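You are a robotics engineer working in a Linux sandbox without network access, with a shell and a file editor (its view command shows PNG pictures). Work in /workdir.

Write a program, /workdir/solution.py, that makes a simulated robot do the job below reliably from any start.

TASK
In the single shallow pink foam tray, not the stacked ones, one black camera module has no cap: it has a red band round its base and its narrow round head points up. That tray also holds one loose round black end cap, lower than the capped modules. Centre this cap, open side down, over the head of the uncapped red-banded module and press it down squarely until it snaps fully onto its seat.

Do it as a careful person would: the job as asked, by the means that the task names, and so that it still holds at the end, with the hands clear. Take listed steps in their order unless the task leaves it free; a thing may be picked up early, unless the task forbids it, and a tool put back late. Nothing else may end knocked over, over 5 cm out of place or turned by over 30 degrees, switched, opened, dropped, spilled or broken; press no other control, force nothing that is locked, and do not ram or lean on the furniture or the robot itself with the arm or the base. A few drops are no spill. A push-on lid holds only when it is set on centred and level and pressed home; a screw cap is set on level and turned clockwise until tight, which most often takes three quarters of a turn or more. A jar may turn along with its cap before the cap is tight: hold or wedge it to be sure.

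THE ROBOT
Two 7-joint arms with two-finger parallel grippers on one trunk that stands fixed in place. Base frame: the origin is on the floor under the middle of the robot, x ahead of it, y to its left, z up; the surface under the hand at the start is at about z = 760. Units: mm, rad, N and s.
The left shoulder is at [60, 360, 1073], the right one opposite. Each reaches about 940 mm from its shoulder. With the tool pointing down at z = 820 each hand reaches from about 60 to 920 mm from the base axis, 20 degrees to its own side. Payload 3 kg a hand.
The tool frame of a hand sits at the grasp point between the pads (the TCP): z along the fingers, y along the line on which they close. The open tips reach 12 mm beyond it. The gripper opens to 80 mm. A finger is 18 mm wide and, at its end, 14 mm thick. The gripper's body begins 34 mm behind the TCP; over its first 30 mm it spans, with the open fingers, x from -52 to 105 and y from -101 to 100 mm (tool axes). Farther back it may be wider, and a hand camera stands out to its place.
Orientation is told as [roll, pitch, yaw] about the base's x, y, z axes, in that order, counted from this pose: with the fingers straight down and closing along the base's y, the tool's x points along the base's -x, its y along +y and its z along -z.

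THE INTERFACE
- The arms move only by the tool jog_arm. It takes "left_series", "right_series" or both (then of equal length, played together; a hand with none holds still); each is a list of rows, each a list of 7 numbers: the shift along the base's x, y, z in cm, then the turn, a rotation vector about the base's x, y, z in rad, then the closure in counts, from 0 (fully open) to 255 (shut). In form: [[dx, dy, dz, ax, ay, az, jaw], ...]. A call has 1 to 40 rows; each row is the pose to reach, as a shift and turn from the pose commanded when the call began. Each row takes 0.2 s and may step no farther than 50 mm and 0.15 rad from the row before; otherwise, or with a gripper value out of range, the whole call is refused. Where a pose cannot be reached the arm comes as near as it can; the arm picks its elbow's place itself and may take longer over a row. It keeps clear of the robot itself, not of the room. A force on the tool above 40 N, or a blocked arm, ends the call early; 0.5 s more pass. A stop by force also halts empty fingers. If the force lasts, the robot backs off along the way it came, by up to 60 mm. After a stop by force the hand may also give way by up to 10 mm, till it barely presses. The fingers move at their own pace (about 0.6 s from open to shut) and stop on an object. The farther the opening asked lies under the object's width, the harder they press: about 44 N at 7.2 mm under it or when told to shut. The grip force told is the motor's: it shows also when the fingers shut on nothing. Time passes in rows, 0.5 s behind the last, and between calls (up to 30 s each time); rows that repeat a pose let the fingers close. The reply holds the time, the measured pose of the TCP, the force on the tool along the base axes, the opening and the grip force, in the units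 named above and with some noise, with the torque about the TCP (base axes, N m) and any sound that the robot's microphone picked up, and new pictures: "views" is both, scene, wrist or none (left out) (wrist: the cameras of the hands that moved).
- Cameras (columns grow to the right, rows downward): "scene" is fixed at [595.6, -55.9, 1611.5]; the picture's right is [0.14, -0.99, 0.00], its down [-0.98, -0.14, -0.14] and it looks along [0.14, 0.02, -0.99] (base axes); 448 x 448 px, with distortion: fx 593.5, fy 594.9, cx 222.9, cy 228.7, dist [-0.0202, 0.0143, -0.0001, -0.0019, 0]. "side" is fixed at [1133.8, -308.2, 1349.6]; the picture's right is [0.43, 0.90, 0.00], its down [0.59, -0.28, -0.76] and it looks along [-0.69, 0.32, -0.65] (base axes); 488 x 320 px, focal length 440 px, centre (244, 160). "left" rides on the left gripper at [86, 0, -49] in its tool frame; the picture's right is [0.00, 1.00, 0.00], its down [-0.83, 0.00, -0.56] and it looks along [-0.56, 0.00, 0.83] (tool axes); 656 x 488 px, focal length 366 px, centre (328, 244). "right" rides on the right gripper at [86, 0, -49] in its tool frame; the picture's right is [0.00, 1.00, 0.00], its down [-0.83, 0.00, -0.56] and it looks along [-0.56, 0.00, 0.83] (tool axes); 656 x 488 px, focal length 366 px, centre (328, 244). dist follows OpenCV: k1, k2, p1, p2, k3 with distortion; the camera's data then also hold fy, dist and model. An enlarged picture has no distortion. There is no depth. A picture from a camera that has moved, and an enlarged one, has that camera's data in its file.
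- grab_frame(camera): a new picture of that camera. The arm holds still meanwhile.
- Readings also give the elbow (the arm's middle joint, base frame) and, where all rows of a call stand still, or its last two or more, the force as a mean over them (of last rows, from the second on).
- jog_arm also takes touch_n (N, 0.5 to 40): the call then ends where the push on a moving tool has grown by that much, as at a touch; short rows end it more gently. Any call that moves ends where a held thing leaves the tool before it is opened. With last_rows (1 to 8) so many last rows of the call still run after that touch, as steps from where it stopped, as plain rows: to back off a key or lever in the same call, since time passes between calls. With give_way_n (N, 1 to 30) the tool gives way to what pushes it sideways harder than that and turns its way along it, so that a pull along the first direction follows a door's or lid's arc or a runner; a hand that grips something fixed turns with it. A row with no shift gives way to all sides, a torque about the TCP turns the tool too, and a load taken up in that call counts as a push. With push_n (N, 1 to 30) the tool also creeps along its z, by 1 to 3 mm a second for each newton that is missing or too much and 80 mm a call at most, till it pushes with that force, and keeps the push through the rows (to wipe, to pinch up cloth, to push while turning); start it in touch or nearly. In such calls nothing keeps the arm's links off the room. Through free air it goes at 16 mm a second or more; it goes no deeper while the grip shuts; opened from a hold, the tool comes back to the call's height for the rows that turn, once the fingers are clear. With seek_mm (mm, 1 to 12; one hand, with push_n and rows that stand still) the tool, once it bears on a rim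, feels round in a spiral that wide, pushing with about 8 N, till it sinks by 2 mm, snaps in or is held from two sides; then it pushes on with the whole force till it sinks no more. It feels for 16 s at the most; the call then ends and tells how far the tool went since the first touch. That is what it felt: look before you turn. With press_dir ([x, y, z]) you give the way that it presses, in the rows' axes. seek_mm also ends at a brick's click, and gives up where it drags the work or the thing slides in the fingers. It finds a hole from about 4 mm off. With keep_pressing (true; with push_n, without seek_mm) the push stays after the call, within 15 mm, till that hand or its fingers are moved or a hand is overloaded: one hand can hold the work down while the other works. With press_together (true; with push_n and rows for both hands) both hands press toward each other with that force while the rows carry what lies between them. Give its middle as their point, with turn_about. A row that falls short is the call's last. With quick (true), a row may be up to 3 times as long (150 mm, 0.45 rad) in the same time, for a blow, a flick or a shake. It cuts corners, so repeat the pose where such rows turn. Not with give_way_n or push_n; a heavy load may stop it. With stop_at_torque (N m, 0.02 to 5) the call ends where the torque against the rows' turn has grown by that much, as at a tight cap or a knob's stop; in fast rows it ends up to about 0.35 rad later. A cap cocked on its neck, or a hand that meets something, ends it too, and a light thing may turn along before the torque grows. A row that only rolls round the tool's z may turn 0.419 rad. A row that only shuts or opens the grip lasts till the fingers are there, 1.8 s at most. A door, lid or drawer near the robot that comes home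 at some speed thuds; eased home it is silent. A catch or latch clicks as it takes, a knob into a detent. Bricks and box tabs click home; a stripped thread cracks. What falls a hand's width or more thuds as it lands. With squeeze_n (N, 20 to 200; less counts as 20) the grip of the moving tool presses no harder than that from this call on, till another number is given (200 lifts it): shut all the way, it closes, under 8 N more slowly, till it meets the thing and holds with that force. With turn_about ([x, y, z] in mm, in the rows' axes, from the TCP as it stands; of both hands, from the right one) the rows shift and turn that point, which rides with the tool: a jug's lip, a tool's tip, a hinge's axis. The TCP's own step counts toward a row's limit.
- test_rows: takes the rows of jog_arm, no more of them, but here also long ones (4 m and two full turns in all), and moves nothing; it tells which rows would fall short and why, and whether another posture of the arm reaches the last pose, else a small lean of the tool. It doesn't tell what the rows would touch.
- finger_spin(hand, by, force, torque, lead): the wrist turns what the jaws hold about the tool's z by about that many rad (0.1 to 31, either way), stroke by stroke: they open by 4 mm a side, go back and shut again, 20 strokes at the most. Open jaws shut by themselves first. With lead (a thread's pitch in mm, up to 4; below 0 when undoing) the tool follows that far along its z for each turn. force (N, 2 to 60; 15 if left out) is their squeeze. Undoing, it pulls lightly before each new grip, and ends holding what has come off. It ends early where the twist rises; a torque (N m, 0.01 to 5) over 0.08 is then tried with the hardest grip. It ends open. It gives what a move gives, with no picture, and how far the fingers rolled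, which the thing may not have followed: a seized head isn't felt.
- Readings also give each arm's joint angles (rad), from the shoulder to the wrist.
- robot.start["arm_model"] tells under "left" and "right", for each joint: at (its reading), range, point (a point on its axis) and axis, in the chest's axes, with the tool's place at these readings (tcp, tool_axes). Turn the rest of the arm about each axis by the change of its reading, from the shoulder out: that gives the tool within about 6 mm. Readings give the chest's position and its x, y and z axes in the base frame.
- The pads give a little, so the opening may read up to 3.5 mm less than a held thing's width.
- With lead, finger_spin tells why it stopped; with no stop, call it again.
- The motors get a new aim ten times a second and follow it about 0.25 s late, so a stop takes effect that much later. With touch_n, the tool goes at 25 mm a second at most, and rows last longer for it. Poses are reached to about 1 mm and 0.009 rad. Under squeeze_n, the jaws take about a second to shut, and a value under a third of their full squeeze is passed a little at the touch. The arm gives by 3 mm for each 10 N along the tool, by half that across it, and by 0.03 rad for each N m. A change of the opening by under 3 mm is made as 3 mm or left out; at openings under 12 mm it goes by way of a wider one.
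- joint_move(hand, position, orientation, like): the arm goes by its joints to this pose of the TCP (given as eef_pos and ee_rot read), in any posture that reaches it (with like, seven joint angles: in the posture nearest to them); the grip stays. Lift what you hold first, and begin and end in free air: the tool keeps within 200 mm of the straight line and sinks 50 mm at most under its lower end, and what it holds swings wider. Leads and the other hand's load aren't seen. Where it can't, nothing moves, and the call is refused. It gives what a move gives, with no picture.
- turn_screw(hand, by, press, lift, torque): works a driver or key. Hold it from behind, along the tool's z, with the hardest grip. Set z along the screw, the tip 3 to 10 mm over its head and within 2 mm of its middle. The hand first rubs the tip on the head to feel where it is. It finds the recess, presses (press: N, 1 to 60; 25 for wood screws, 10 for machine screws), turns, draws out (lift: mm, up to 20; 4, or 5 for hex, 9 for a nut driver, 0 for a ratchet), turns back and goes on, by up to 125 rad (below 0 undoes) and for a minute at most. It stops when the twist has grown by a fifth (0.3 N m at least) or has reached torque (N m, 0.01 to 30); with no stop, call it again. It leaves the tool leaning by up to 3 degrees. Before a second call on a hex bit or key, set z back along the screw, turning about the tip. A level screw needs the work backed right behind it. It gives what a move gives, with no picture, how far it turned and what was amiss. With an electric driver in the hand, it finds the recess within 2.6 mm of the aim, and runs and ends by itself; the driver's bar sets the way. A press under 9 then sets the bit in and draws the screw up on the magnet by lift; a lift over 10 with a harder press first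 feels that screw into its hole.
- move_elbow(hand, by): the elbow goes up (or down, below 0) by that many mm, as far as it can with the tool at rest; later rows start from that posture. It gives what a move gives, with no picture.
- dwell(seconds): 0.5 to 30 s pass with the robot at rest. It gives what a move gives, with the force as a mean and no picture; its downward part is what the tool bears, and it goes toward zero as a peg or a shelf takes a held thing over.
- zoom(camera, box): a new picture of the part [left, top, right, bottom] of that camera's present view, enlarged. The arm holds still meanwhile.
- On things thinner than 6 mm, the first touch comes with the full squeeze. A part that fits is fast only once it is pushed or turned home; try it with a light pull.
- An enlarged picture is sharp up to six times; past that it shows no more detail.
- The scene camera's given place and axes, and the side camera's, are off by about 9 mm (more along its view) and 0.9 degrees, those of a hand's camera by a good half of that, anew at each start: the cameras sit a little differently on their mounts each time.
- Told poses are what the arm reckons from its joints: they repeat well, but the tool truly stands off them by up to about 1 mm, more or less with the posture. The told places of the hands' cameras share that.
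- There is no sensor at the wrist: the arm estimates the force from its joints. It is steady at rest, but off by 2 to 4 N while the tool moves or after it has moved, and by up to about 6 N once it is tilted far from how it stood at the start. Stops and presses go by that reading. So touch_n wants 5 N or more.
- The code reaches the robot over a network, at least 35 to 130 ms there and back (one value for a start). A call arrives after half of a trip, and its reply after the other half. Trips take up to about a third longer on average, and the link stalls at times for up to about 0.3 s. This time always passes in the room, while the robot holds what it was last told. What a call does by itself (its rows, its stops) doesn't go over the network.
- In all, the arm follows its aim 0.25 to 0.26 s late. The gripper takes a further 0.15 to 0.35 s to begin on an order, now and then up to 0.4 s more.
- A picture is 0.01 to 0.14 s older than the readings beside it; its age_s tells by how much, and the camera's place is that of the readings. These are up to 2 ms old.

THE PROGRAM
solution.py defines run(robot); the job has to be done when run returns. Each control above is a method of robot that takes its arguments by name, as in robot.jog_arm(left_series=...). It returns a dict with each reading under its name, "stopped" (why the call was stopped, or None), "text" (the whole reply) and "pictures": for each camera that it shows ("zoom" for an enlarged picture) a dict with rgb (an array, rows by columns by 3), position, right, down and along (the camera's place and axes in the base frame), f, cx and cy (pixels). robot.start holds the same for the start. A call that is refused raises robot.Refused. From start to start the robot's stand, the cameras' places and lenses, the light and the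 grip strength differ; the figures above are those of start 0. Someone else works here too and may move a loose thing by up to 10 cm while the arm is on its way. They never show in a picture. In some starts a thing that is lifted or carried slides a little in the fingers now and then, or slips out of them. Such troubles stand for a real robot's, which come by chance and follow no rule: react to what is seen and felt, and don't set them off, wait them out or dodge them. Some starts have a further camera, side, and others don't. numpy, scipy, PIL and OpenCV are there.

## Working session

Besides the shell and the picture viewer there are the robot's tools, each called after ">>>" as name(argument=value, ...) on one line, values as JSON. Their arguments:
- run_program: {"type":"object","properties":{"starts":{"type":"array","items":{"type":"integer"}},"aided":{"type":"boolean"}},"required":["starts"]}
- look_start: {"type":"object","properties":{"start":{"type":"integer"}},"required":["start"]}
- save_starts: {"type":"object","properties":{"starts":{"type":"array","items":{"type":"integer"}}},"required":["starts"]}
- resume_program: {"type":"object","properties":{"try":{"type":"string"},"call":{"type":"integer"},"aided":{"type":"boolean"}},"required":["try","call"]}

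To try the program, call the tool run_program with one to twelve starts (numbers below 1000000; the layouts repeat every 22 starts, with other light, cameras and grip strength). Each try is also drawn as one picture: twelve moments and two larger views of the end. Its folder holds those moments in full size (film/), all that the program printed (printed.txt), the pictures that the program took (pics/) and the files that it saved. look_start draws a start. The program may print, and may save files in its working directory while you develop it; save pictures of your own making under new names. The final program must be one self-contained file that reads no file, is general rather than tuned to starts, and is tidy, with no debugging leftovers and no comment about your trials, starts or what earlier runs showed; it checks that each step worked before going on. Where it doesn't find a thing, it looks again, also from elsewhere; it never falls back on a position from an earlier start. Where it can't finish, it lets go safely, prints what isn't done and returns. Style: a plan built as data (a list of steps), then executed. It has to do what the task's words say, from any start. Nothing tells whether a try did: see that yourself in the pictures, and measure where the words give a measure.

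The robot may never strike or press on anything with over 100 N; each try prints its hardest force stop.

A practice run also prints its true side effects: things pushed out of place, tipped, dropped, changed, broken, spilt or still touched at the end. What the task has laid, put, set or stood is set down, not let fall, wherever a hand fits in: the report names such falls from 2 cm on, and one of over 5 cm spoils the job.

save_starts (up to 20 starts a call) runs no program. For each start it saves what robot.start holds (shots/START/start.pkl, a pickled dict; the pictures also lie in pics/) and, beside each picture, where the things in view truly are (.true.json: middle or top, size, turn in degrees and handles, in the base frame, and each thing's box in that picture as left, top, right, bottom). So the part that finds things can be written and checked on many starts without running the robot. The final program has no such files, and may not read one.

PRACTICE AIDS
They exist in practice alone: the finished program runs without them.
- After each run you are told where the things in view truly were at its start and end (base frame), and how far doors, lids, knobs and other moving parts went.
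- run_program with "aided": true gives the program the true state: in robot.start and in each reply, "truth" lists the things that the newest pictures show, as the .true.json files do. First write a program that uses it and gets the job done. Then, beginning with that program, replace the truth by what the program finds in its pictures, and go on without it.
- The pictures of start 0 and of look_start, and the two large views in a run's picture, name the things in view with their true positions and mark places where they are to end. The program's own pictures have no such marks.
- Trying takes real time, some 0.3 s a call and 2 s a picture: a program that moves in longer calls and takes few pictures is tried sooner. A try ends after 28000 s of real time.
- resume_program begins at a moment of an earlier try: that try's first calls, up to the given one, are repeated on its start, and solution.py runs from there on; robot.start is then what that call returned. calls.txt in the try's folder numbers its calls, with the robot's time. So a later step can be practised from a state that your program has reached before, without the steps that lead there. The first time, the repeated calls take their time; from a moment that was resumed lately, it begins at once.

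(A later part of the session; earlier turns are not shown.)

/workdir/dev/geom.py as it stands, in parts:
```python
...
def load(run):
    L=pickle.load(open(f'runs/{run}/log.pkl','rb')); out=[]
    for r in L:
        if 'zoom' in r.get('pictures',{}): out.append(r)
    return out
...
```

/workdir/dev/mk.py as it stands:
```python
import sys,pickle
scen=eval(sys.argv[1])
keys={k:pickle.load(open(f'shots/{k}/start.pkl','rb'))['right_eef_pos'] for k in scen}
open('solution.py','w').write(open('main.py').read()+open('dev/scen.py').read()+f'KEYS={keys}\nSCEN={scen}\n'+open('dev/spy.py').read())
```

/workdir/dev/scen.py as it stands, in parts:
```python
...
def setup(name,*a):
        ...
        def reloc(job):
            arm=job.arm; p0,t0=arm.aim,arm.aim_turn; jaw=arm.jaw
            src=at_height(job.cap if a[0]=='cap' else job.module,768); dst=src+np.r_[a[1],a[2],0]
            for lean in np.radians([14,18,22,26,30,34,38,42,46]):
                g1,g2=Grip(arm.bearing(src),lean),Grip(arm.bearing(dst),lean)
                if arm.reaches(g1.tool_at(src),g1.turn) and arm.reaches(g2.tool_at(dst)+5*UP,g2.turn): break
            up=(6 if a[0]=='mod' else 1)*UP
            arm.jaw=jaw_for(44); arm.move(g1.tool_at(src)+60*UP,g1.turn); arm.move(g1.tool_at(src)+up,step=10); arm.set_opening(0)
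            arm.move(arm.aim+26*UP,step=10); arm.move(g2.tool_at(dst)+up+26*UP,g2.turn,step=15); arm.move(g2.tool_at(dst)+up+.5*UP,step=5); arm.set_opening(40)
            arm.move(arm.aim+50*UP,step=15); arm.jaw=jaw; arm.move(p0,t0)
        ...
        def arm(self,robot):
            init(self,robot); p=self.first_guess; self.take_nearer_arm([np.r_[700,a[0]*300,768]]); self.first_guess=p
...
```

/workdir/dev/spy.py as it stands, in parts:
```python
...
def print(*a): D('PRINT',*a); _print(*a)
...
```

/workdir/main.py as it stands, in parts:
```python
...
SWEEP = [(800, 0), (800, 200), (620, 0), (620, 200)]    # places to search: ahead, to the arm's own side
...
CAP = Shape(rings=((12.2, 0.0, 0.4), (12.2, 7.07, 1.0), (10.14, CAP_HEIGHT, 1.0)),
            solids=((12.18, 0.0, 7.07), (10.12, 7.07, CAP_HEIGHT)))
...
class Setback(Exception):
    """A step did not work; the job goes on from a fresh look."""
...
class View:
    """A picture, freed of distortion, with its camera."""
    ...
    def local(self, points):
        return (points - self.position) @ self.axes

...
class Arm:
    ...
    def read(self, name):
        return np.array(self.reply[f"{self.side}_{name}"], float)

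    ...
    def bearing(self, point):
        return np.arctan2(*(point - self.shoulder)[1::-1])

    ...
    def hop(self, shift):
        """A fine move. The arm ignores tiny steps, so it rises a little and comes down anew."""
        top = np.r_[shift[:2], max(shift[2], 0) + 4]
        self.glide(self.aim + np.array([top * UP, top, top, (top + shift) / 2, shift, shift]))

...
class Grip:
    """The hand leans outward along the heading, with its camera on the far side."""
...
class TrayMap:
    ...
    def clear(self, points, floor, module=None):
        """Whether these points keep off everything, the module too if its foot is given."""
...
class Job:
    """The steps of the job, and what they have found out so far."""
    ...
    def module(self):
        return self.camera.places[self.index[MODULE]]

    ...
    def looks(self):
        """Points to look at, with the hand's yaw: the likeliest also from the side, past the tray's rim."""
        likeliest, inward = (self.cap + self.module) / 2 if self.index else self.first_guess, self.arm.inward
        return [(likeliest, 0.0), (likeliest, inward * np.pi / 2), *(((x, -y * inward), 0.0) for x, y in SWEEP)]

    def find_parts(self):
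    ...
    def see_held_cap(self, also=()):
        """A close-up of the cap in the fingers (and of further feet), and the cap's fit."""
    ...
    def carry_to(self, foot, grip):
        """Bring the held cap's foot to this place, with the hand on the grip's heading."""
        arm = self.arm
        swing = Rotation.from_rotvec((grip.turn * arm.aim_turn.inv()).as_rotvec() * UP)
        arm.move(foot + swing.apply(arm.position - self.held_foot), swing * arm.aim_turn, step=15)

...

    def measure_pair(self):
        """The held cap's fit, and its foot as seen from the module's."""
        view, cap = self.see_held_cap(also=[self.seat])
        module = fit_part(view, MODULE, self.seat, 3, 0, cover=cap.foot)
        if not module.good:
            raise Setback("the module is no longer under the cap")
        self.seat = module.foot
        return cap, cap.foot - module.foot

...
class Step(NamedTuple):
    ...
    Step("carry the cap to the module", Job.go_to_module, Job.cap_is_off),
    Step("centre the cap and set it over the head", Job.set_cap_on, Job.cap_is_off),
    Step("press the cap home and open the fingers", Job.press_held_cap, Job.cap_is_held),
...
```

>>> run_program(starts=[17,12,23,13], aided=true)

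```text
start 17: the program crashed; ended at 38 s after 22 calls; force stops 1, the hardest at 43 N; side effects: work tray is still touched; reject module is still touched; picture: runs/035_start17/film.png
truly, at the start (base frame, mm): red-banded reject module middle [790.0, -50.0, 778.0], turned -90.0 degrees; round cap middle [757.0, -201.0, 785.0], turned 80.0 degrees; camera module middle [757.0, -201.0, 778.0], turned 80.0 degrees; round cap middle [764.0, -166.0, 785.0], turned -150.0 degrees; camera module middle [764.0, -166.0, 778.0], turned -150.0 degrees; round cap middle [789.0, -203.0, 785.0], turned -140.0 degrees; camera module middle [789.0, -203.0, 778.0], turned -140.0 degrees; round cap middle [798.0, -158.0, 785.0], turned -145.0 degrees; camera module middle [798.0, -158.0, 778.0], turned -145.0 degrees; camera module middle [878.0, -286.0, 823.0], turned -97.0 degrees; camera module middle [878.0, -319.0, 823.0], turned -81.0 degrees; camera module middle [877.0, -353.0, 823.0], turned -88.0 degrees; camera module middle [912.0, -286.0, 823.0], turned -93.0 degrees; camera module middle [876.0, -386.0, 823.0], turned -84.0 degrees; camera module middle [911.0, -319.0, 823.0], turned -90.0 degrees; camera module middle [910.0, -354.0, 823.0], turned -90.0 degrees
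truly, at the end (base frame, mm): red-banded reject module middle [744.0, -113.0, 790.0], turned -95.0 degrees; round cap middle [764.0, -166.0, 785.0], turned -150.0 degrees; camera module middle [764.0, -166.0, 778.0], turned -150.0 degrees; round cap middle [798.0, -158.0, 785.0], turned -145.0 degrees; camera module middle [798.0, -158.0, 778.0], turned -145.0 degrees; round cap middle [757.0, -201.0, 785.0], turned 80.0 degrees; camera module middle [757.0, -201.0, 778.0], turned 80.0 degrees; round cap middle [789.0, -203.0, 785.0], turned -140.0 degrees; camera module middle [789.0, -203.0, 778.0], turned -140.0 degrees; round cap middle [800.0, 40.0, 774.0], turned -90.0 degrees; foam work tray middle [930.0, -51.0, 774.0], turned -90.0 degrees; camera module middle [878.0, -286.0, 823.0], turned -97.0 degrees; camera module middle [912.0, -286.0, 823.0], turned -93.0 degrees; camera module middle [878.0, -319.0, 823.0], turned -81.0 degrees; camera module middle [911.0, -319.0, 823.0], turned -90.0 degrees; camera module middle [945.0, -286.0, 823.0], turned -93.0 degrees
scenario [('reloc', 'mod', -48, -60, 'map the tray'), ('anew', 'reloc')]
could not DEV reloc: a move was stopped (stopped in row 2 (left hand): the force on the tool passed its limit at 43 N (the readings are from after the stop); the commanded pose is now the measured one)
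Traceback (most recent call last):
  File "solution.py", line 1140, in run
    try: _run(Spy(robot))
         ~~~~^^^^^^^^^^^^
  File "solution.py", line 1090, in run
    _run0(robot)
    ~~~~~^^^^^^^
  File "solution.py", line 983, in run
    works(step)
    ~~~~~^^^^^^
  File "solution.py", line 974, in works
    step.action(job)
    ~~~~~~~~~~~^^^^^
  File "solution.py", line 1130, in g
    def g(job): D('STEP',n,job.grip and np.degrees([job.grip.heading,job.grip.lean]).round(0),truth(job.arm.robot)); f(job)
                                                                                                                     ~^^^^^
  File "solution.py", line 913, in carry_to_free_spot
    spot, grip = self.free_spot()
                 ~~~~~~~~~~~~~~^^
  File "solution.py", line 906, in free_spot
    grip = self.grip_for(spot, self.grip.lean)
                               ^^^^^^^^^^^^^^
AttributeError: 'NoneType' object has no attribute 'lean'

start 12: the program crashed; ended at 35 s after 21 calls; force stops 1, the hardest at 44 N; side effects: reject module is still touched; picture: runs/035_start12/film.png
truly, at the start (base frame, mm): red-banded reject module middle [790.0, -50.0, 778.0], turned -90.0 degrees; round cap middle [757.0, -201.0, 785.0], turned 80.0 degrees; camera module middle [757.0, -201.0, 778.0], turned 80.0 degrees; round cap middle [789.0, -203.0, 785.0], turned -140.0 degrees; round cap middle [764.0, -166.0, 785.0], turned -150.0 degrees; camera module middle [789.0, -203.0, 778.0], turned -140.0 degrees; camera module middle [764.0, -166.0, 778.0], turned -150.0 degrees; camera module middle [878.0, -286.0, 823.0], turned -97.0 degrees; camera module middle [878.0, -319.0, 823.0], turned -81.0 degrees; round cap middle [798.0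, -158.0, 785.0], turned -145.0 degrees; camera module middle [877.0, -353.0, 823.0], turned -88.0 degrees; camera module middle [798.0, -158.0, 778.0], turned -145.0 degrees; camera module middle [876.0, -386.0, 823.0], turned -84.0 degrees; camera module middle [877.0, -420.0, 823.0], turned -87.0 degrees; camera module middle [911.0, -319.0, 823.0], turned -90.0 degrees; camera module middle [912.0, -286.0, 823.0], turned -93.0 degrees
truly, at the end (base frame, mm): red-banded reject module middle [743.0, -39.0, 788.0], turned -100.0 degrees; round cap middle [800.0, 40.0, 774.0], turned -90.0 degrees; round cap middle [764.0, -166.0, 785.0], turned -150.0 degrees; camera module middle [764.0, -166.0, 778.0], turned -150.0 degrees; round cap middle [798.0, -158.0, 785.0], turned -145.0 degrees; camera module middle [798.0, -158.0, 778.0], turned -145.0 degrees; round cap middle [757.0, -201.0, 785.0], turned 80.0 degrees; camera module middle [757.0, -201.0, 778.0], turned 80.0 degrees; round cap middle [789.0, -203.0, 785.0], turned -140.0 degrees; camera module middle [789.0, -203.0, 778.0], turned -140.0 degrees; foam work tray middle [930.0, -51.0, 774.0], turned -90.0 degrees; camera module middle [878.0, -286.0, 823.0], turned -97.0 degrees; camera module middle [912.0, -286.0, 823.0], turned -93.0 degrees; camera module middle [878.0, -319.0, 823.0], turned -81.0 degrees; camera module middle [945.0, -286.0, 823.0], turned -93.0 degrees; camera module middle [911.0, -319.0, 823.0], turned -90.0 degrees
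scenario [('reloc', 'mod', -48, 10, 'map the tray'), ('anew', 'reloc')]
could not DEV reloc: a move was stopped (stopped in row 4 (right hand): the force on the tool passed its limit at 44 N (the readings are from after the stop); the commanded pose is now the measured one)
Traceback (most recent call last):
  File "solution.py", line 1140, in run
    try: _run(Spy(robot))
         ~~~~^^^^^^^^^^^^
  File "solution.py", line 1090, in run
    _run0(robot)
    ~~~~~^^^^^^^
  File "solution.py", line 983, in run
    works(step)
    ~~~~~^^^^^^
  File "solution.py", line 974, in works
    step.action(job)
    ~~~~~~~~~~~^^^^^
  File "solution.py", line 1130, in g
    def g(job): D('STEP',n,job.grip and np.degrees([job.grip.heading,job.grip.lean]).round(0),truth(job.arm.robot)); f(job)
                                                                                                                     ~^^^^^
  File "solution.py", line 913, in carry_to_free_spot
    spot, grip = self.free_spot()
                 ~~~~~~~~~~~~~~^^
  File "solution.py", line 906, in free_spot
    grip = self.grip_for(spot, self.grip.lean)
                               ^^^^^^^^^^^^^^
AttributeError: 'NoneType' object has no attribute 'lean'

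start 23: the program ran to its end; ended at 605 s after 398 calls; force stops 0; side effects: reject module/cap tipped; picture: runs/035_start23/film.png
truly, at the start (base frame, mm): red-banded reject module middle [740.0, -50.0, 778.0], turned -90.0 degrees; round cap middle [750.0, 40.0, 774.0], turned -90.0 degrees; round cap middle [707.0, -201.0, 785.0], turned 80.0 degrees; camera module middle [707.0, -201.0, 778.0], turned 80.0 degrees; round cap middle [714.0, -166.0, 785.0], turned -150.0 degrees; camera module middle [714.0, -166.0, 778.0], turned -150.0 degrees; foam channel tray middle [909.0, 442.0, 953.0], turned -88.0 degrees; round cap middle [739.0, -203.0, 785.0], turned -140.0 degrees; foam stacking tray middle [910.0, 427.0, 918.0], turned -90.0 degrees; camera module middle [739.0, -203.0, 778.0], turned -140.0 degrees; round cap middle [748.0, -158.0, 785.0], turned -145.0 degrees; foam stacking tray middle [914.0, 424.0, 872.0], turned -91.0 degrees; camera module middle [748.0, -158.0, 778.0], turned -145.0 degrees; foam stacking tray middle [910.0, 420.0, 827.0], turned -90.0 degrees; foam stacking tray middle [881.0, 409.0, 782.0], turned -88.0 degrees; camera module middle [828.0, -286.0, 823.0], turned -97.0 degrees
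truly, at the end (base frame, mm): red-banded reject module middle [691.0, -76.0, 778.0], turned -88.0 degrees; round cap middle [700.0, -196.0, 785.0], turned 79.0 degrees; round cap middle [732.0, -199.0, 785.0], turned -141.0 degrees; round cap middle [707.0, -162.0, 785.0], turned -151.0 degrees; camera module middle [700.0, -196.0, 778.0], turned 79.0 degrees; camera module middle [732.0, -199.0, 778.0], turned -141.0 degrees; camera module middle [707.0, -162.0, 778.0], turned -151.0 degrees; round cap middle [741.0, -154.0, 785.0], turned -146.0 degrees; camera module middle [741.0, -154.0, 778.0], turned -146.0 degrees; round cap middle [682.0, -82.0, 784.0], turned -109.0 degrees; camera module middle [828.0, -286.0, 823.0], turned -97.0 degrees; camera module middle [828.0, -319.0, 823.0], turned -81.0 degrees; camera module middle [862.0, -286.0, 823.0], turned -93.0 degrees; camera module middle [827.0, -353.0, 823.0], turned -88.0 degrees; camera module middle [861.0, -319.0, 823.0], turned -90.0 degrees; camera module middle [826.0, -386.0, 823.0], turned -84.0 degrees
scenario [('reloc', 'mod', -48, -30, 'map the tray')]
could not go over the cap: the cap is no longer where it was
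could not centre the cap and set it over the head: a move was stopped (stopped in row 5 (right hand): the held thing left the tool; the commanded pose is now the measured one)
could not find the module and the loose cap: the uncapped module and the loose cap were not both found
could not find the module and the loose cap: the uncapped module and the loose cap were not both found
could not choose a grip: the hand has no room or no reach at the module
could not choose a grip: the hand has no room or no reach at the module
could not choose a grip: the hand has no room or no reach at the module
could not choose a grip: the hand has no room or no reach at the module
not done: the cap is not known to be snapped onto the red-banded module

start 13: the program crashed; ended at 36 s after 22 calls; force stops 1, the hardest at 43 N; side effects: work tray is still touched; reject module is still touched; picture: runs/035_start13/film.png
truly, at the start (base frame, mm): red-banded reject module middle [790.0, -50.0, 778.0], turned -90.0 degrees; round cap middle [757.0, -201.0, 785.0], turned 80.0 degrees; camera module middle [757.0, -201.0, 778.0], turned 80.0 degrees; round cap middle [764.0, -166.0, 785.0], turned -150.0 degrees; round cap middle [789.0, -203.0, 785.0], turned -140.0 degrees; camera module middle [764.0, -166.0, 778.0], turned -150.0 degrees; camera module middle [789.0, -203.0, 778.0], turned -140.0 degrees; round cap middle [798.0, -158.0, 785.0], turned -145.0 degrees; camera module middle [798.0, -158.0, 778.0], turned -145.0 degrees; camera module middle [878.0, -286.0, 823.0], turned -97.0 degrees; camera module middle [878.0, -319.0, 823.0], turned -81.0 degrees; camera module middle [877.0, -353.0, 823.0], turned -88.0 degrees; camera module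 middle [876.0, -386.0, 823.0], turned -84.0 degrees; camera module middle [877.0, -420.0, 823.0], turned -87.0 degrees; camera module middle [911.0, -319.0, 823.0], turned -90.0 degrees; camera module middle [876.0, -454.0, 823.0], turned -93.0 degrees
truly, at the end (base frame, mm): red-banded reject module middle [745.0, -31.0, 790.0], turned -87.0 degrees; round cap middle [800.0, 40.0, 774.0], turned -90.0 degrees; round cap middle [764.0, -166.0, 785.0], turned -150.0 degrees; camera module middle [764.0, -166.0, 778.0], turned -150.0 degrees; round cap middle [798.0, -158.0, 785.0], turned -145.0 degrees; camera module middle [798.0, -158.0, 778.0], turned -145.0 degrees; round cap middle [757.0, -201.0, 785.0], turned 80.0 degrees; camera module middle [757.0, -201.0, 778.0], turned 80.0 degrees; round cap middle [789.0, -203.0, 785.0], turned -140.0 degrees; camera module middle [789.0, -203.0, 778.0], turned -140.0 degrees; foam work tray middle [930.0, -51.0, 774.0], turned -90.0 degrees; camera module middle [878.0, -286.0, 823.0], turned -97.0 degrees; camera module middle [912.0, -286.0, 823.0], turned -93.0 degrees; camera module middle [878.0, -319.0, 823.0], turned -81.0 degrees; camera module middle [945.0, -286.0, 823.0], turned -93.0 degrees; camera module middle [911.0, -319.0, 823.0], turned -90.0 degrees
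scenario [('reloc', 'mod', -48, 20, 'map the tray')]
could not DEV reloc: a move was stopped (stopped in row 2 (left hand): the force on the tool passed its limit at 43 N (the readings are from after the stop); the commanded pose is now the measured one)
Traceback (most recent call last):
  File "solution.py", line 1140, in run
    try: _run(Spy(robot))
         ~~~~^^^^^^^^^^^^
  File "solution.py", line 1090, in run
    _run0(robot)
    ~~~~~^^^^^^^
  File "solution.py", line 983, in run
    works(step)
    ~~~~~^^^^^^
  File "solution.py", line 974, in works
    step.action(job)
    ~~~~~~~~~~~^^^^^
  File "solution.py", line 1130, in g
    def g(job): D('STEP',n,job.grip and np.degrees([job.grip.heading,job.grip.lean]).round(0),truth(job.arm.robot)); f(job)
                                                                                                                     ~^^^^^
  File "solution.py", line 913, in carry_to_free_spot
    spot, grip = self.free_spot()
                 ~~~~~~~~~~~~~~^^
  File "solution.py", line 906, in free_spot
    grip = self.grip_for(spot, self.grip.lean)
                               ^^^^^^^^^^^^^^
AttributeError: 'NoneType' object has no attribute 'lean'
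```

```bash
cd /workdir && sed -n '/DEV reloc/,/could not find/p' runs/035_start23/detail.txt | cut -c1-200 | grep -v "^     mount" | head -120; grep -B3 -A2 "passed its limit" runs/035_start17/detail.txt | cut -c1-160 | head -8
```

```text
STEP DEV reloc None [([740.0, -50.0, 778.0], 0), ([750.0, 40.0, 774.0], 0)]
#14 t23.2 r [739.3, -51.6, 843.0] [0.004, 0.242, -2.714] F [0.6, 1.4, -0.1] w 44.0 q4 1.536   
#15 t25.4 r [740.1, -50.9, 789.4] [0.004, 0.242, -2.714] F [-0.5, 2.9, 1.0] w 44.0 q4 1.491   
#16 t27.6 r [740.1, -50.9, 789.4] [0.004, 0.242, -2.714] F [-0.4, 2.9, 1.1] w 23.7 q4 1.491   
#17 t29.2 r [739.9, -51.3, 814.8] [0.004, 0.242, -2.714] F [-0.9, 1.3, -1.6] w 23.7 q4 1.515   
#18 t31.0 r [691.9, -81.8, 815.3] [-0.004, 0.245, -2.724] F [-1.2, 1.9, 0.7] w 23.7 q4 1.782   
#19 t33.2 r [692.2, -81.5, 789.5] [-0.004, 0.245, -2.724] F [0.4, 1.3, 0.5] w 23.7 q4 1.758   
#20 t35.2 r [692.3, -81.6, 789.6] [-0.004, 0.245, -2.726] F [-0.6, 1.1, 0.8] w 39.6 q4 1.758   
#21 t37.0 r [691.9, -81.8, 839.9] [-0.004, 0.245, -2.724] F [-0.1, 2.6, 0.8] w 40.0 q4 1.798   
#22 t38.8 r [687.3, -34.4, 959.9] [-0.001, 0.522, -2.663] F [-1.7, 1.8, -0.4] w 79.9 q4 1.916   
STEP choose a grip None [([689.0, -77.0, 778.0], 0), ([745.0, 44.0, 774.0], 0)]
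STEP go over the cap [30. 22.] [([689.0, -77.0, 778.0], 0), ([745.0, 44.0, 774.0], 0)]
#23 t40.4 r [736.6, 31.0, 894.2] [-0.005, 0.382, -2.622] F [-0.9, 2.3, -1.5] w 38.5 q4 1.477   
     fit CAP [747.29  43.35 777.34] tilt [0. 0.] q 0.43
PRINT could not go over the cap: the cap is no longer where it was
STEP come to rest [30. 22.] [([689.0, -77.0, 778.0], 0), ([745.0, 44.0, 774.0], 0)]
#25 t42.2 r [736.6, 30.9, 894.3] [-0.004, 0.382, -2.62] F [-0.9, 2.3, -1.5] w 38.5 q4 1.477   
STEP take the hand away [30. 22.] [([689.0, -77.0, 778.0], 0), ([745.0, 44.0, 774.0], 0)]
#26 t43.8 r [736.7, 30.8, 919.0] [-0.004, 0.382, -2.622] F [-0.2, 1.5, -1.1] w 38.5 q4 1.482   
#27 t45.0 r [724.3, 23.8, 940.1] [-0.004, 0.382, -2.62] F [-1.0, 1.8, -1.6] w 38.5 q4 1.555   
STEP park the idle arm [30. 22.] [([689.0, -77.0, 778.0], 0), ([745.0, 44.0, 774.0], 0)]
STEP find the module and the loose cap [30. 22.] [([689.0, -77.0, 778.0], 0), ([745.0, 44.0, 774.0], 0)]
#28 t46.8 r [635.0, -46.3, 1000.0] [0.002, -0.002, -2.62] F [-0.8, 2.3, -0.1] w 38.5 q4 1.71   
#29 t51.7 r [635.1, -46.5, 1000.0] [0.0, -0.002, 1.065] F [-2.1, 3.2, -0.3] w 38.5 q4 1.724   
#30 t54.5 r [634.9, -46.8, 1000.2] [0.003, -0.003, 0.004] F [-0.4, 1.7, -0.9] w 38.5 q4 1.731   
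     fit CAP [684.99 -75.64 779.72] tilt [-10.1  -5.6] q 0.3
     fit CAP [678.21 -74.99 788.58] tilt [3.8 2.6] q 0.3
     fit CAP [684.9  -75.59 780.01] tilt [-10.3  -5.7] q 0.3
     fit CAP [678.93 -74.26 789.26] tilt [ 0.1 -3.9] q 0.31
     fit CAP [682.69 -76.04 790.58] tilt [-23.9   5.3] q 0.31
     fit MOD [689.03 -77.43 767.17] tilt [0. 0.] q 0.9
     band 0.83
     fit CAP [744.81  42.68 768.07] tilt [0.1 0.3] q 0.79
STEP keep to this arm [30. 22.] [([689.0, -77.0, 778.0], 0), ([745.0, 44.0, 774.0], 0)]
STEP map the tray from above [30. 22.] [([689.0, -77.0, 778.0], 0), ([745.0, 44.0, 774.0], 0)]
#34 t62.9 r [634.7, -47.3, 1000.4] [-0.003, -0.002, 2.578] F [-1.6, 2.2, -2.5] w 38.5 q4 1.723   
#35 t65.7 r [634.9, -46.3, 999.8] [0.0, 0.0, -2.66] F [0.7, 2.0, -0.8] w 38.5 q4 1.714   
#36 t67.7 r [663.3, -45.2, 960.5] [-0.002, 0.522, -2.665] F [-0.6, 2.6, 0.8] w 38.5 q4 2.021   
     fit CAP [745.08  42.61 768.6 ] tilt [0. 0.] q 0.67
     fit MOD [688.81 -77.76 767.31] tilt [0. 0.] q 0.91
STEP choose a grip [30. 22.] [([689.0, -77.0, 778.0], 0), ([745.0, 44.0, 774.0], 0)]
STEP go over the cap [30. 22.] [([689.0, -77.0, 778.0], 0), ([745.0, 44.0, 774.0], 0)]
#40 t70.8 r [731.9, 34.4, 893.7] [0.0, 0.382, -2.611] F [-2.2, 2.1, 0.5] w 38.5 q4 1.491   
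     fit CAP [745.67  43.13 767.89] tilt [0. 0.] q 0.9
#42 t72.8 r [745.0, 42.9, 811.2] [0.0, 0.384, -2.611] F [-0.7, 3.4, -0.8] w 38.5 q4 1.347   
     fit CAP [745.68  43.02 766.74] tilt [0. 0.] q 0.88
STEP grasp the cap [30. 22.] [([689.0, -77.0, 778.0], 0), ([745.0, 44.0, 774.0], 0)]
#44 t74.5 r [745.4, 42.8, 790.9] [0.0, 0.384, -2.611] F [-2.2, 1.0, -0.7] w 38.5 q4 1.321   
     fit CAP [745.34  43.02 766.47] tilt [0. 0.] q 0.91
#46 t77.6 r [745.2, 43.1, 782.7] [0.0, 0.384, -2.611] F [0.2, 1.7, 0.5] w 38.5 q4 1.311 {'touch_n': 6}  stopped in row 12 (right hand): the force on the tool changed by as much as was 
#47 t79.5 r [745.3, 42.6, 784.0] [0.0, 0.384, -2.611] F [-0.8, 2.0, 1.9] w 38.5 q4 1.314   
#48 t81.5 r [745.3, 42.5, 784.0] [0.0, 0.384, -2.611] F [-0.8, 2.0, 1.9] w 24.4 q4 1.314   
STEP lift the cap [30. 22.] [([689.0, -77.0, 778.0], 0), ([746.0, 43.0, 775.0], 4)]
#49 t83.2 r [745.1, 42.0, 811.4] [0.0, 0.384, -2.611] F [-1.1, 1.9, -1.8] w 24.4 q4 1.349   
     fit CAP [745.81  41.31 797.69] tilt [ 1.  -3.8] q 0.75
STEP carry the cap to the module [30. 22.] [([689.0, -77.0, 778.0], 0), ([746.0, 42.0, 802.0], 4)]
#51 t86.0 r [685.9, -48.6, 809.5] [0.0, 0.384, -3.069] F [0.4, 3.3, -1.2] w 24.4 q4 1.789   
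     fit MOD [688.69 -77.65 768.64] tilt [0. 0.] q 0.8
     band 0.89
STEP centre the cap and set it over the head [ 4. 22.] [([689.0, -77.0, 778.0], 0), ([688.0, -49.0, 798.0], 7)]
     fit CAP [687.32 -50.26 793.33] tilt [-0.   7.2] q 0.74
#54 t87.8 r [687.0, -76.9, 810.1] [0.0, 0.384, -3.067] F [-1.4, 1.8, 0.3] w 0.0 q4 1.838   stopped in row 5 (right hand): the held thing left the tool; the commanded pose 
PRINT could not centre the cap and set it over the head: a move was stopped (stopped in row 5 (right hand): the held thing left the tool; the commanded pose is now the measured one)
STEP come to rest [ 4. 22.] [([691.0, -76.0, 778.0], 0), ([682.0, -82.0, 784.0], 57)]
#55 t89.4 r [687.2, -77.2, 810.0] [0.0, 0.384, -3.069] F [-1.1, 1.4, 0.5] w 0.0 q4 1.838   
STEP take the hand away [ 4. 22.] [([691.0, -76.0, 778.0], 0), ([682.0, -82.0, 784.0], 57)]
#56 t91.0 r [687.3, -77.4, 835.1] [0.0, 0.384, -3.069] F [-3.0, 2.2, -1.8] w 0.0 q4 1.861   
#57 t92.8 r [651.1, -93.5, 939.7] [0.0, 0.384, -3.069] F [-2.1, 3.6, -0.9] w 0.0 q4 2.061   
STEP park the idle arm [ 4. 22.] [([691.0, -76.0, 778.0], 0), ([682.0, -82.0, 784.0], 57)]
STEP find the module and the loose cap [ 4. 22.] [([691.0, -76.0, 778.0], 0), ([682.0, -82.0, 784.0], 57)]
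#58 t94.6 r [606.4, -57.0, 999.8] [-0.002, 0.0, -3.065] F [-0.4, 0.8, -2.6] w 0.0 q4 1.855   
#59 t99.6 r [606.5, -57.7, 999.7] [0.002, -0.002, 0.595] F [-2.1, 1.5, -0.6] w 0.0 q4 1.861   
#60 t101.6 r [606.6, -57.8, 999.8] [0.002, -0.002, -0.002] F [-1.8, 1.0, -0.8] w 0.0 q4 1.862   
     fit MOD [700.84 -86.22 743.57] tilt [0. 0.] q 0.33
     fit CAP [ 729.88 -199.23  780.98] tilt [0.3 0.2] q 0.67
     fit MOD [ 731.25 -200.09  768.21] tilt [0. 0.] q 0.63
     band 0.0
     fit CAP [ 739.73 -154.78  780.53] tilt [0.5 0.2] q 0.66
     fit MOD [ 737.57 -153.77  768.21] tilt [0. 0.] q 0.75
     band 0.0
     fit CAP [ 697.82 -196.56  781.4 ] tilt [0.3 0. ] q 0.66
     fit MOD [ 699.17 -197.63  768.21] tilt [0. 0.] q 0.93
     band 0.0
     fit CAP [ 705.22 -161.89  781.38] tilt [0.5 0. ] q 0.66
     fit MOD [ 706.69 -162.74  768.21] tilt [0. 0.] q 0.95
     band 0.0
#72 t117.8 r [716.7, -167.7, 999.5] [0.004, 0.0, 0.0] F [-1.0, 3.5, -0.7] w 0.0 q4 1.585   
#73 t121.7 r [717.0, -167.3, 999.6] [-0.002, 0.002, 1.569] F [-2.1, 1.7, -2.6] w 0.0 q4 1.58   
     fit MOD [691.08 -76.   767.51] tilt [0. 0.] q 0.47
     band 0.7
     fit CAP [ 731.64 -199.51  779.37] tilt [-0.7 -0.2] q 0.72
     fit CAP [ 741.33 -154.72  779.5 ] tilt [-0.5 -0.2] q 0.77
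     fit CAP [ 707.13 -162.17  779.14] tilt [-0.2 -0.7] q 0.71
     fit CAP [ 699.54 -197.06  779.61] tilt [0.2 0.1] q 0.75
#81 t129.2 r [689.7, -39.6, 999.8] [-0.002, 0.002, 1.569] F [0.7, 1.4, -1.5] w 0.0 q4 1.459   
#82 t133.0 r [689.8, -39.6, 999.6] [0.004, -0.002, 0.0] F [-1.8, 2.6, -1.1] w 0.0 q4 1.466   
     fit MOD [691.21 -86.79 738.18] tilt [0. 0.] q 0.4
     fit CAP [ 730.77 -199.14  780.78] tilt [0.1 0.4] q 0.73
     fit MOD [ 731.45 -199.95  768.21] tilt [0. 0.] q 0.86
     band 0.0
     fit CAP [ 740.6  -154.65  780.26] tilt [0.2 0.2] q 0.71
     fit MOD [ 739.13 -153.34  768.21] tilt [0. 0.] q 0.75
     band 0.0
     fit CAP [ 698.83 -196.74  780.85] tilt [0.3 0.2] q 0.71
     fit MOD [ 699.33 -197.54  768.21] tilt [0. 0.] q 0.95
     band 0.0
     fit CAP [ 706.14 -161.7   781.24] tilt [0.5 0.1] q 0.67
#94 t151.2 r [689.8, -240.2, 999.6] [0.004, -0.002, 0.002] F [-1.1, 4.3, -1.4] w 0.0 q4 1.794   
#95 t152.3 r [689.8, -240.2, 999.5] [0.004, -0.002, 0.002] F [-1.1, 4.2, -1.5] w 0.0 q4 1.794   
     fit MOD [686.54 -74.24 758.81] tilt [0. 0.] q 0.31
     fit CAP [ 740.99 -154.6   779.29] tilt [ 0.  -0.4] q 0.67
     fit MOD [ 741.03 -154.64  768.21] tilt [0. 0.] q 1.0
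     band 0.0
     fit CAP [ 730.91 -199.4   780.23] tilt [ 0.3 -0.2] q 0.61
     fit MOD [ 731.42 -199.25  768.21] tilt [0. 0.] q 0.93
     band 0.0
     fit CAP [ 706.81 -162.2   779.62] tilt [0.1 0.1] q 0.65
     fit MOD [ 706.96 -162.08  768.21] tilt [0. 0.] q 1.0
     band 0.0
     fit CAP [ 699.05 -197.    780.34] tilt [0.1 0.2] q 0.63
#18 t31.7 l [741.6, -111.2, 815.5] [0.0, 0.244, 2.54] F [0.4, -0.7, -0.2] w 23.8 q4 0.932   
#19 t33.9 l [742.4, -111.5, 801.7] [0.012, 0.25, 2.54] F [-4.9, 2.2, 17.5] w 23.8 q4 0.906   
#20 t35.5 l [742.7, -111.6, 801.4] [0.024, 0.255, 2.539] F [-7.5, 4.5, 32.5] w 23.8 q4 0.909   
#21 t36.5 l [743.4, -112.8, 801.7] [0.03, 0.256, 2.538] F [-2.0, 0.4, 5.3] w 23.8 q4 0.908   stopped in row 2 (left hand): the force on the tool passed its limi
PRINT could not DEV reloc: a move was stopped (stopped in row 2 (left hand): the force on the tool passed its limit at 43 N (the readings are from after the sto
STEP come to rest None [([744.0, -114.0, 790.0], 2), ([800.0, 40.0, 774.0], 0)]
#22 t38.1 l [743.4, -112.7, 801.7] [0.03, 0.256, 2.538] F [-1.3, -1.2, 4.0] w 23.8 q4 0.909   
```

```bash
cd /workdir && cat > dev/slides.py <<'E'
import re,glob,numpy as np
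n=0
for f in sorted(glob.glob('runs/*/detail.txt')):
    z=None; seq=[]; step=''; out=[]; first=True
    def flush(why):
        global n
        if seq:
            n+=1; d=np.array(seq); 
            if np.ptp(d[:,0])>1.8 or d[:,1].max()>5 or why: print(f[5:-11],why,' '.join(f'{s[0]:.1f}/{s[1]:.0f}' for s in seq[:12]))
        seq.clear()
    for l in open(f):
        if l.startswith('STEP'):
            step=l[5:]
            if step.startswith(('press','come to','DEV')): flush('')
        m=re.match(r'#\d+ t\S+ . \[(\S+), (\S+), (\S+)\]',l)
        if m:
            z=float(m[3]); first=True
            if 'left the tool' in l: flush('SLIP in '+step[:16])
        m=re.match(r'\s+fit CAP \[(.*?)\] tilt \[(.*?)\] q (\S+)',l)
        if m and first and step.startswith(('lift','centre')):
            first=False; seq.append((z-float(m[1].split()[2]),np.hypot(*map(float,m[2].split()))))
print(n)
E
python dev/slides.py
```

```text
019_start3 SLIP in carry the cap to 15.4/1
022_start4 SLIP in carry the cap to 14.9/1
022_start4  13.9/1 14.7/5 15.2/6 15.4/1 15.3/0 15.2/0 15.1/0 15.2/0
026_start109 SLIP in carry the cap to 14.2/1
026_start109 SLIP in carry the cap to 14.8/2
031_start23 SLIP in carry the cap to 14.2/3
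031_start23 SLIP in carry the cap to 15.5/4
032_start17 SLIP in carry the cap to 14.9/2
033_start12 SLIP in carry the cap to 14.8/1
033_start17  14.2/2 15.5/3 16.1/3 16.3/0 16.3/0 16.3/0 16.2/0 16.3/0 16.0/0 16.1/0 16.4/0
034_start23 SLIP in carry the cap to 15.2/1
035_start23 SLIP in centre the cap a 13.7/4 16.2/7
124
```

```bash
cd /workdir && python - <<'E'
s=open('main.py').read()
s=s.replace('''        likeliest, inward = (self.cap + self.module) / 2 if self.index else self.first_guess, self.arm.inward
        return [(likeliest, 0.0), (likeliest, inward * np.pi / 2), *(((x, -y * inward), 0.0) for x, y in SWEEP)]
''','''        likeliest = (self.cap + self.module) / 2 if self.index else self.first_guess
        sweep = [((x, -y * self.arm.inward), 0.0) for x, y in SWEEP]
        return [(likeliest, 0.0), (likeliest, self.arm.inward * np.pi / 2), *sweep]
''')
s=s.replace('''    def measure_pair(self):
''','''    def check_hold(self):
        """A cap that has slid is set down and taken anew, lest it fall onto the module."""
        lifted = self.held
        self.see_held_cap()
        if np.linalg.norm(self.held - lifted) > 2:
            raise Setback("the cap has slid in the fingers")

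    def measure_pair(self):
''')
s=s.replace('''        arm = self.arm
        self.see_held_cap()
        arm.hop(self.seat + hover''','''        arm = self.arm
        arm.hop(self.seat + hover''')
s=s.replace('''    Step("centre the cap and set''','''    Step("confirm the hold on the cap", Job.check_hold, Job.cap_is_off),
    Step("centre the cap and set''')
open('main.py','w').write(s)
t=open('dev/scen.py').read()
t=t.replace("Grip(arm.bearing(dst),lean)\n","Grip(arm.bearing(dst)*(a[1]>-40),lean)\n")
open('dev/scen.py','w').write(t)
E
sed -i "s/step.startswith(('lift','centre'))/step.startswith(('lift','centre','confirm the hold'))/" dev/slides.py
cat > dev/held.py <<'E'
# distance between the held foot at the lift and at the stand-off, from logged fits (tool frame)
import re,glob,numpy as np
from scipy.spatial.transform import Rotation as R
D=[]
for f in sorted(glob.glob('runs/*/detail.txt')):
    step='';a=None
    for l in open(f):
        if l.startswith('STEP'):
            step=l[5:]; first=True
            if step.startswith(('DEV','come')): a=None
        m=re.match(r'#\d+ t\S+ . (\[.*?\]) (\[.*?\])',l)
        if m: p,r=np.array(eval(m[1])),R.from_euler('xyz',eval(m[2]))
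        m=re.match(r'\s+mount \[(.*?)\] \[(.*?)\]',l)
        if m: mt=np.array(m[1].split()+m[2].split(),float)
        m=re.match(r'\s+fit CAP \[(.*?)\] tilt',l)
        if m and first and step.startswith(('lift','centre')):
            first=False; t=(r*R.from_matrix(np.diag([-1.,1,-1]))).inv().apply(np.array(m[1].split(),float)-p)
            A=np.array([[0,1,0],[-.83,0,-.56],[-.56,0,.83]]).T
            v=R.from_rotvec(mt[3:]).inv().apply((t-[86,0,-49])@A-mt[:3])
            if step.startswith('lift'): a=v
            elif a is not None: D.append((round(np.linalg.norm(v-a),1),f[5:-11])); a=None
D.sort(); print(len(D),np.percentile([d for d,_ in D],[50,75,90]),D[-10:])
E
python dev/held.py; awk 'length>108' main.py; python dev/mk.py "{17:[('reloc','mod',-47,-60,'map the tray'),('anew','reloc')],12:[('reloc','mod',-47,10,'map the tray'),('anew','reloc')],13:[('reloc','mod',-47,20,'map the tray')]}"
```

```text
70 [1.3  2.25 3.31] [(np.float64(3.3), '025_start1'), (np.float64(3.3), '026_start102'), (np.float64(3.3), '033_start17'), (np.float64(3.4), '020_start0'), (np.float64(3.4), '025_start0'), (np.float64(3.5), '015_start7'), (np.float64(4.1), '012_start0'), (np.float64(4.3), '015_start8'), (np.float64(4.4), '035_start23'), (np.float64(5.4), '026_start110')]
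```

>>> run_program(starts=[17,12,13], aided=true)

```text
start 17: the program ran to its end; ended at 309 s after 204 calls; force stops 0; side effects: none; picture: runs/036_start17/film.png
truly, at the start (base frame, mm): red-banded reject module middle [790.0, -50.0, 778.0], turned -90.0 degrees; round cap middle [757.0, -201.0, 785.0], turned 80.0 degrees; camera module middle [757.0, -201.0, 778.0], turned 80.0 degrees; round cap middle [764.0, -166.0, 785.0], turned -150.0 degrees; camera module middle [764.0, -166.0, 778.0], turned -150.0 degrees; round cap middle [789.0, -203.0, 785.0], turned -140.0 degrees; camera module middle [789.0, -203.0, 778.0], turned -140.0 degrees; round cap middle [798.0, -158.0, 785.0], turned -145.0 degrees; camera module middle [798.0, -158.0, 778.0], turned -145.0 degrees; camera module middle [878.0, -286.0, 823.0], turned -97.0 degrees; camera module middle [878.0, -319.0, 823.0], turned -81.0 degrees; camera module middle [877.0, -353.0, 823.0], turned -88.0 degrees; camera module middle [912.0, -286.0, 823.0], turned -93.0 degrees; camera module middle [876.0, -386.0, 823.0], turned -84.0 degrees; camera module middle [911.0, -319.0, 823.0], turned -90.0 degrees; camera module middle [910.0, -354.0, 823.0], turned -90.0 degrees
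truly, at the end (base frame, mm): red-banded reject module middle [743.0, -110.0, 778.0], turned -59.0 degrees; round cap middle [743.0, -110.0, 785.0], turned -90.0 degrees; round cap middle [764.0, -166.0, 785.0], turned -150.0 degrees; camera module middle [764.0, -166.0, 778.0], turned -150.0 degrees; round cap middle [757.0, -201.0, 785.0], turned 80.0 degrees; round cap middle [798.0, -158.0, 785.0], turned -145.0 degrees; camera module middle [757.0, -201.0, 778.0], turned 80.0 degrees; camera module middle [798.0, -158.0, 778.0], turned -145.0 degrees; round cap middle [789.0, -203.0, 785.0], turned -140.0 degrees; camera module middle [789.0, -203.0, 778.0], turned -140.0 degrees; camera module middle [878.0, -286.0, 823.0], turned -97.0 degrees; camera module middle [878.0, -319.0, 823.0], turned -81.0 degrees; camera module middle [912.0, -286.0, 823.0], turned -93.0 degrees; foam work tray middle [931.0, -51.0, 774.0], turned -90.0 degrees; camera module middle [911.0, -319.0, 823.0], turned -90.0 degrees; camera module middle [877.0, -353.0, 823.0], turned -88.0 degrees
scenario [('reloc', 'mod', -47, -60, 'map the tray'), ('anew', 'reloc')]
could not DEV anew: DEV anew
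could not carry the cap to the module: a move was stopped (stopped in row 5 (left hand): the held thing left the tool; the commanded pose is now the measured one)
could not keep to this arm: the other arm is nearer to them
could not carry the cap to the module: a move was stopped (stopped in row 4 (right hand): the held thing left the tool; the commanded pose is now the measured one)
could not carry the cap to the module: a move was stopped (stopped in row 4 (right hand): the held thing left the tool; the commanded pose is now the measured one)
cap -0.2 mm over its seat, tilted 0.4 degrees, snap heard
done: the cap is snapped onto the red-banded module

start 12: the program ran to its end; ended at 126 s after 85 calls; force stops 0; side effects: none; picture: runs/036_start12/film.png
truly, at the start (base frame, mm): red-banded reject module middle [790.0, -50.0, 778.0], turned -90.0 degrees; round cap middle [757.0, -201.0, 785.0], turned 80.0 degrees; camera module middle [757.0, -201.0, 778.0], turned 80.0 degrees; round cap middle [789.0, -203.0, 785.0], turned -140.0 degrees; round cap middle [764.0, -166.0, 785.0], turned -150.0 degrees; camera module middle [789.0, -203.0, 778.0], turned -140.0 degrees; camera module middle [764.0, -166.0, 778.0], turned -150.0 degrees; camera module middle [878.0, -286.0, 823.0], turned -97.0 degrees; camera module middle [878.0, -319.0, 823.0], turned -81.0 degrees; round cap middle [798.0, -158.0, 785.0], turned -145.0 degrees; camera module middle [877.0, -353.0, 823.0], turned -88.0 degrees; camera module middle [798.0, -158.0, 778.0], turned -145.0 degrees; camera module middle [876.0, -386.0, 823.0], turned -84.0 degrees; camera module middle [877.0, -420.0, 823.0], turned -87.0 degrees; camera module middle [911.0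, -319.0, 823.0], turned -90.0 degrees; camera module middle [912.0, -286.0, 823.0], turned -93.0 degrees
truly, at the end (base frame, mm): red-banded reject module middle [742.0, -87.0, 778.0], turned -93.0 degrees; round cap middle [742.0, -87.0, 785.0], turned -118.0 degrees; round cap middle [764.0, -166.0, 785.0], turned -150.0 degrees; camera module middle [764.0, -166.0, 778.0], turned -150.0 degrees; round cap middle [798.0, -158.0, 785.0], turned -145.0 degrees; round cap middle [757.0, -201.0, 785.0], turned 80.0 degrees; camera module middle [798.0, -158.0, 778.0], turned -145.0 degrees; camera module middle [757.0, -201.0, 778.0], turned 80.0 degrees; round cap middle [789.0, -203.0, 785.0], turned -140.0 degrees; camera module middle [789.0, -203.0, 778.0], turned -140.0 degrees; camera module middle [878.0, -286.0, 823.0], turned -97.0 degrees; foam work tray middle [931.0, -51.0, 774.0], turned -90.0 degrees; camera module middle [912.0, -286.0, 823.0], turned -93.0 degrees; camera module middle [878.0, -319.0, 823.0], turned -81.0 degrees; camera module middle [911.0, -319.0, 823.0], turned -90.0 degrees; camera module middle [945.0, -286.0, 823.0], turned -93.0 degrees
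scenario [('reloc', 'mod', -47, 10, 'map the tray'), ('anew', 'reloc')]
could not DEV anew: DEV anew
cap +0.2 mm over its seat, tilted 0.3 degrees, snap heard
done: the cap is snapped onto the red-banded module

start 13: the program ran to its end; ended at 149 s after 102 calls; force stops 0; side effects: none; picture: runs/036_start13/film.png
truly, at the start (base frame, mm): red-banded reject module middle [790.0, -50.0, 778.0], turned -90.0 degrees; round cap middle [757.0, -201.0, 785.0], turned 80.0 degrees; camera module middle [757.0, -201.0, 778.0], turned 80.0 degrees; round cap middle [764.0, -166.0, 785.0], turned -150.0 degrees; round cap middle [789.0, -203.0, 785.0], turned -140.0 degrees; camera module middle [764.0, -166.0, 778.0], turned -150.0 degrees; camera module middle [789.0, -203.0, 778.0], turned -140.0 degrees; round cap middle [798.0, -158.0, 785.0], turned -145.0 degrees; camera module middle [798.0, -158.0, 778.0], turned -145.0 degrees; camera module middle [878.0, -286.0, 823.0], turned -97.0 degrees; camera module middle [878.0, -319.0, 823.0], turned -81.0 degrees; camera module middle [877.0, -353.0, 823.0], turned -88.0 degrees; camera module middle [876.0, -386.0, 823.0], turned -84.0 degrees; camera module middle [877.0, -420.0, 823.0], turned -87.0 degrees; camera module middle [911.0, -319.0, 823.0], turned -90.0 degrees; camera module middle [876.0, -454.0, 823.0], turned -93.0 degrees
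truly, at the end (base frame, mm): red-banded reject module middle [819.0, -114.0, 778.0], turned -83.0 degrees; round cap middle [798.0, -158.0, 785.0], turned -145.0 degrees; round cap middle [819.0, -114.0, 785.0], turned -103.0 degrees; round cap middle [764.0, -166.0, 785.0], turned -150.0 degrees; camera module middle [798.0, -158.0, 778.0], turned -145.0 degrees; camera module middle [764.0, -166.0, 778.0], turned -150.0 degrees; round cap middle [789.0, -203.0, 785.0], turned -140.0 degrees; round cap middle [757.0, -201.0, 785.0], turned 80.0 degrees; camera module middle [789.0, -203.0, 778.0], turned -140.0 degrees; camera module middle [757.0, -201.0, 778.0], turned 80.0 degrees; camera module middle [878.0, -286.0, 823.0], turned -97.0 degrees; camera module middle [912.0, -286.0, 823.0], turned -93.0 degrees; foam work tray middle [931.0, -51.0, 774.0], turned -90.0 degrees; camera module middle [878.0, -319.0, 823.0], turned -81.0 degrees; camera module middle [945.0, -286.0, 823.0], turned -93.0 degrees; camera module middle [911.0, -319.0, 823.0], turned -90.0 degrees
scenario [('reloc', 'mod', -47, 20, 'map the tray')]
could not carry the cap to the module: the module is out of reach with this grip
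could not keep to this arm: the other arm is nearer to them
cap -0.1 mm over its seat, tilted 0.6 degrees, snap heard
done: the cap is snapped onto the red-banded module
```

```bash
cd /workdir && cat > dev/held.py <<'E'
import re,glob,pickle,sys,numpy as np
sys.path.insert(0,'.')
import main as M
np.set_printoptions(suppress=True)
D=[]
for f in sorted(glob.glob('runs/*/detail.txt')):
    if int(f[5:8])<20: continue
    try: L=pickle.load(open(f[:-10]+'log.pkl','rb'))[1]
    except Exception: continue
    step='';a=None
    for l in open(f):
        if l.startswith('STEP'):
            step=l[5:]; first=True
            if step.startswith(('DEV','come')): a=None
        m=re.match(r'#(\d+) t',l)
        if m: n=int(m[1])
        m=re.match(r'\s+mount \[(.*?)\] \[(.*?)\]',l)
        if m: mt=np.array(m[1].split()+m[2].split(),float)
        m=re.match(r'\s+fit CAP \[(.*?)\] tilt',l)
        if m and first and step.startswith(('lift','centre','confirm the hold')):
            first=False; k=n
            while k+1<len(L) and L[k+1][0]!='jog_arm': k+=1
            if 'zoom' not in L[k][2]['pictures']: continue
            v=M.View(L[k][2]['pictures']['zoom'],mt); foot=np.array(m[1].split(),float); loc=v.local(foot)
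            if step.startswith('lift'): a=loc
            elif a is not None: D.append((float(round(np.linalg.norm(loc-a),1)),f[5:-11],(v.axes@(loc-a)).round(1).tolist())); a=None
D.sort(); print(len(D),np.percentile([d[0] for d in D],[50,75,90]))
for d in D[-18:]: print(d)
E
python dev/held.py
```

```text
49 [1.2 2.4 3.2]
(1.6, '026_start105', [0.5, 0.0, -1.5])
(1.6, '031_start15', [0.7, 0.0, -1.4])
(1.7, '031_start22', [0.6, -0.2, -1.6])
(1.9, '026_start106', [0.6, -0.1, -1.9])
(2.3, '025_start37', [-0.3, -0.3, 2.2])
(2.4, '022_start4', [-1.1, 2.0, -0.6])
(2.5, '026_start101', [-0.7, 0.1, 2.4])
(2.7, '022_start0', [0.8, -0.1, -2.6])
(2.8, '022_start1', [0.7, 0.0, -2.7])
(2.8, '025_start1', [0.8, 0.0, -2.7])
(3.1, '020_start0', [0.7, -0.0, -3.0])
(3.2, '020_start1', [0.9, 0.0, -3.1])
(3.2, '025_start0', [0.9, -0.1, -3.1])
(3.2, '034_start17', [-0.4, -0.2, 3.2])
(3.3, '033_start17', [2.6, -1.6, -1.3])
(3.6, '026_start102', [-0.7, 0.0, 3.5])
(4.1, '035_start23', [1.4, -1.0, -3.7])
(5.3, '026_start110', [1.2, 0.0, -5.1])
```

```bash
cd /workdir && sed -i 's|foot=np.array(m\[1\].split(),float); loc=v.local(foot)|loc=v.local(M.fit_tilted_cap(v,np.array(m[1].split(),float),6,6).foot)|' dev/held.py && python dev/held.py | tail -12
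```

```text
(0.3, '031_start23', [0.1, 0.1, 0.2])
(0.3, '032_start16', [-0.2, -0.1, -0.2])
(0.3, '034_start23', [0.2, 0.0, 0.2])
(0.3, '036_start12', [0.2, 0.0, 0.2])
(0.9, '032_start17', [-0.3, 0.1, -0.8])
(1.0, '030_start12', [0.6, 0.4, -0.7])
(1.1, '032_start17', [-0.4, 0.1, -1.0])
(1.1, '032_start17', [-0.1, -0.0, -1.1])
(1.5, '032_start17', [-0.5, 0.2, -1.4])
(2.4, '022_start4', [-1.1, 2.1, -0.6])
(2.4, '035_start23', [0.8, -0.7, -2.1])
(3.2, '033_start17', [2.5, -1.6, -1.1])
```

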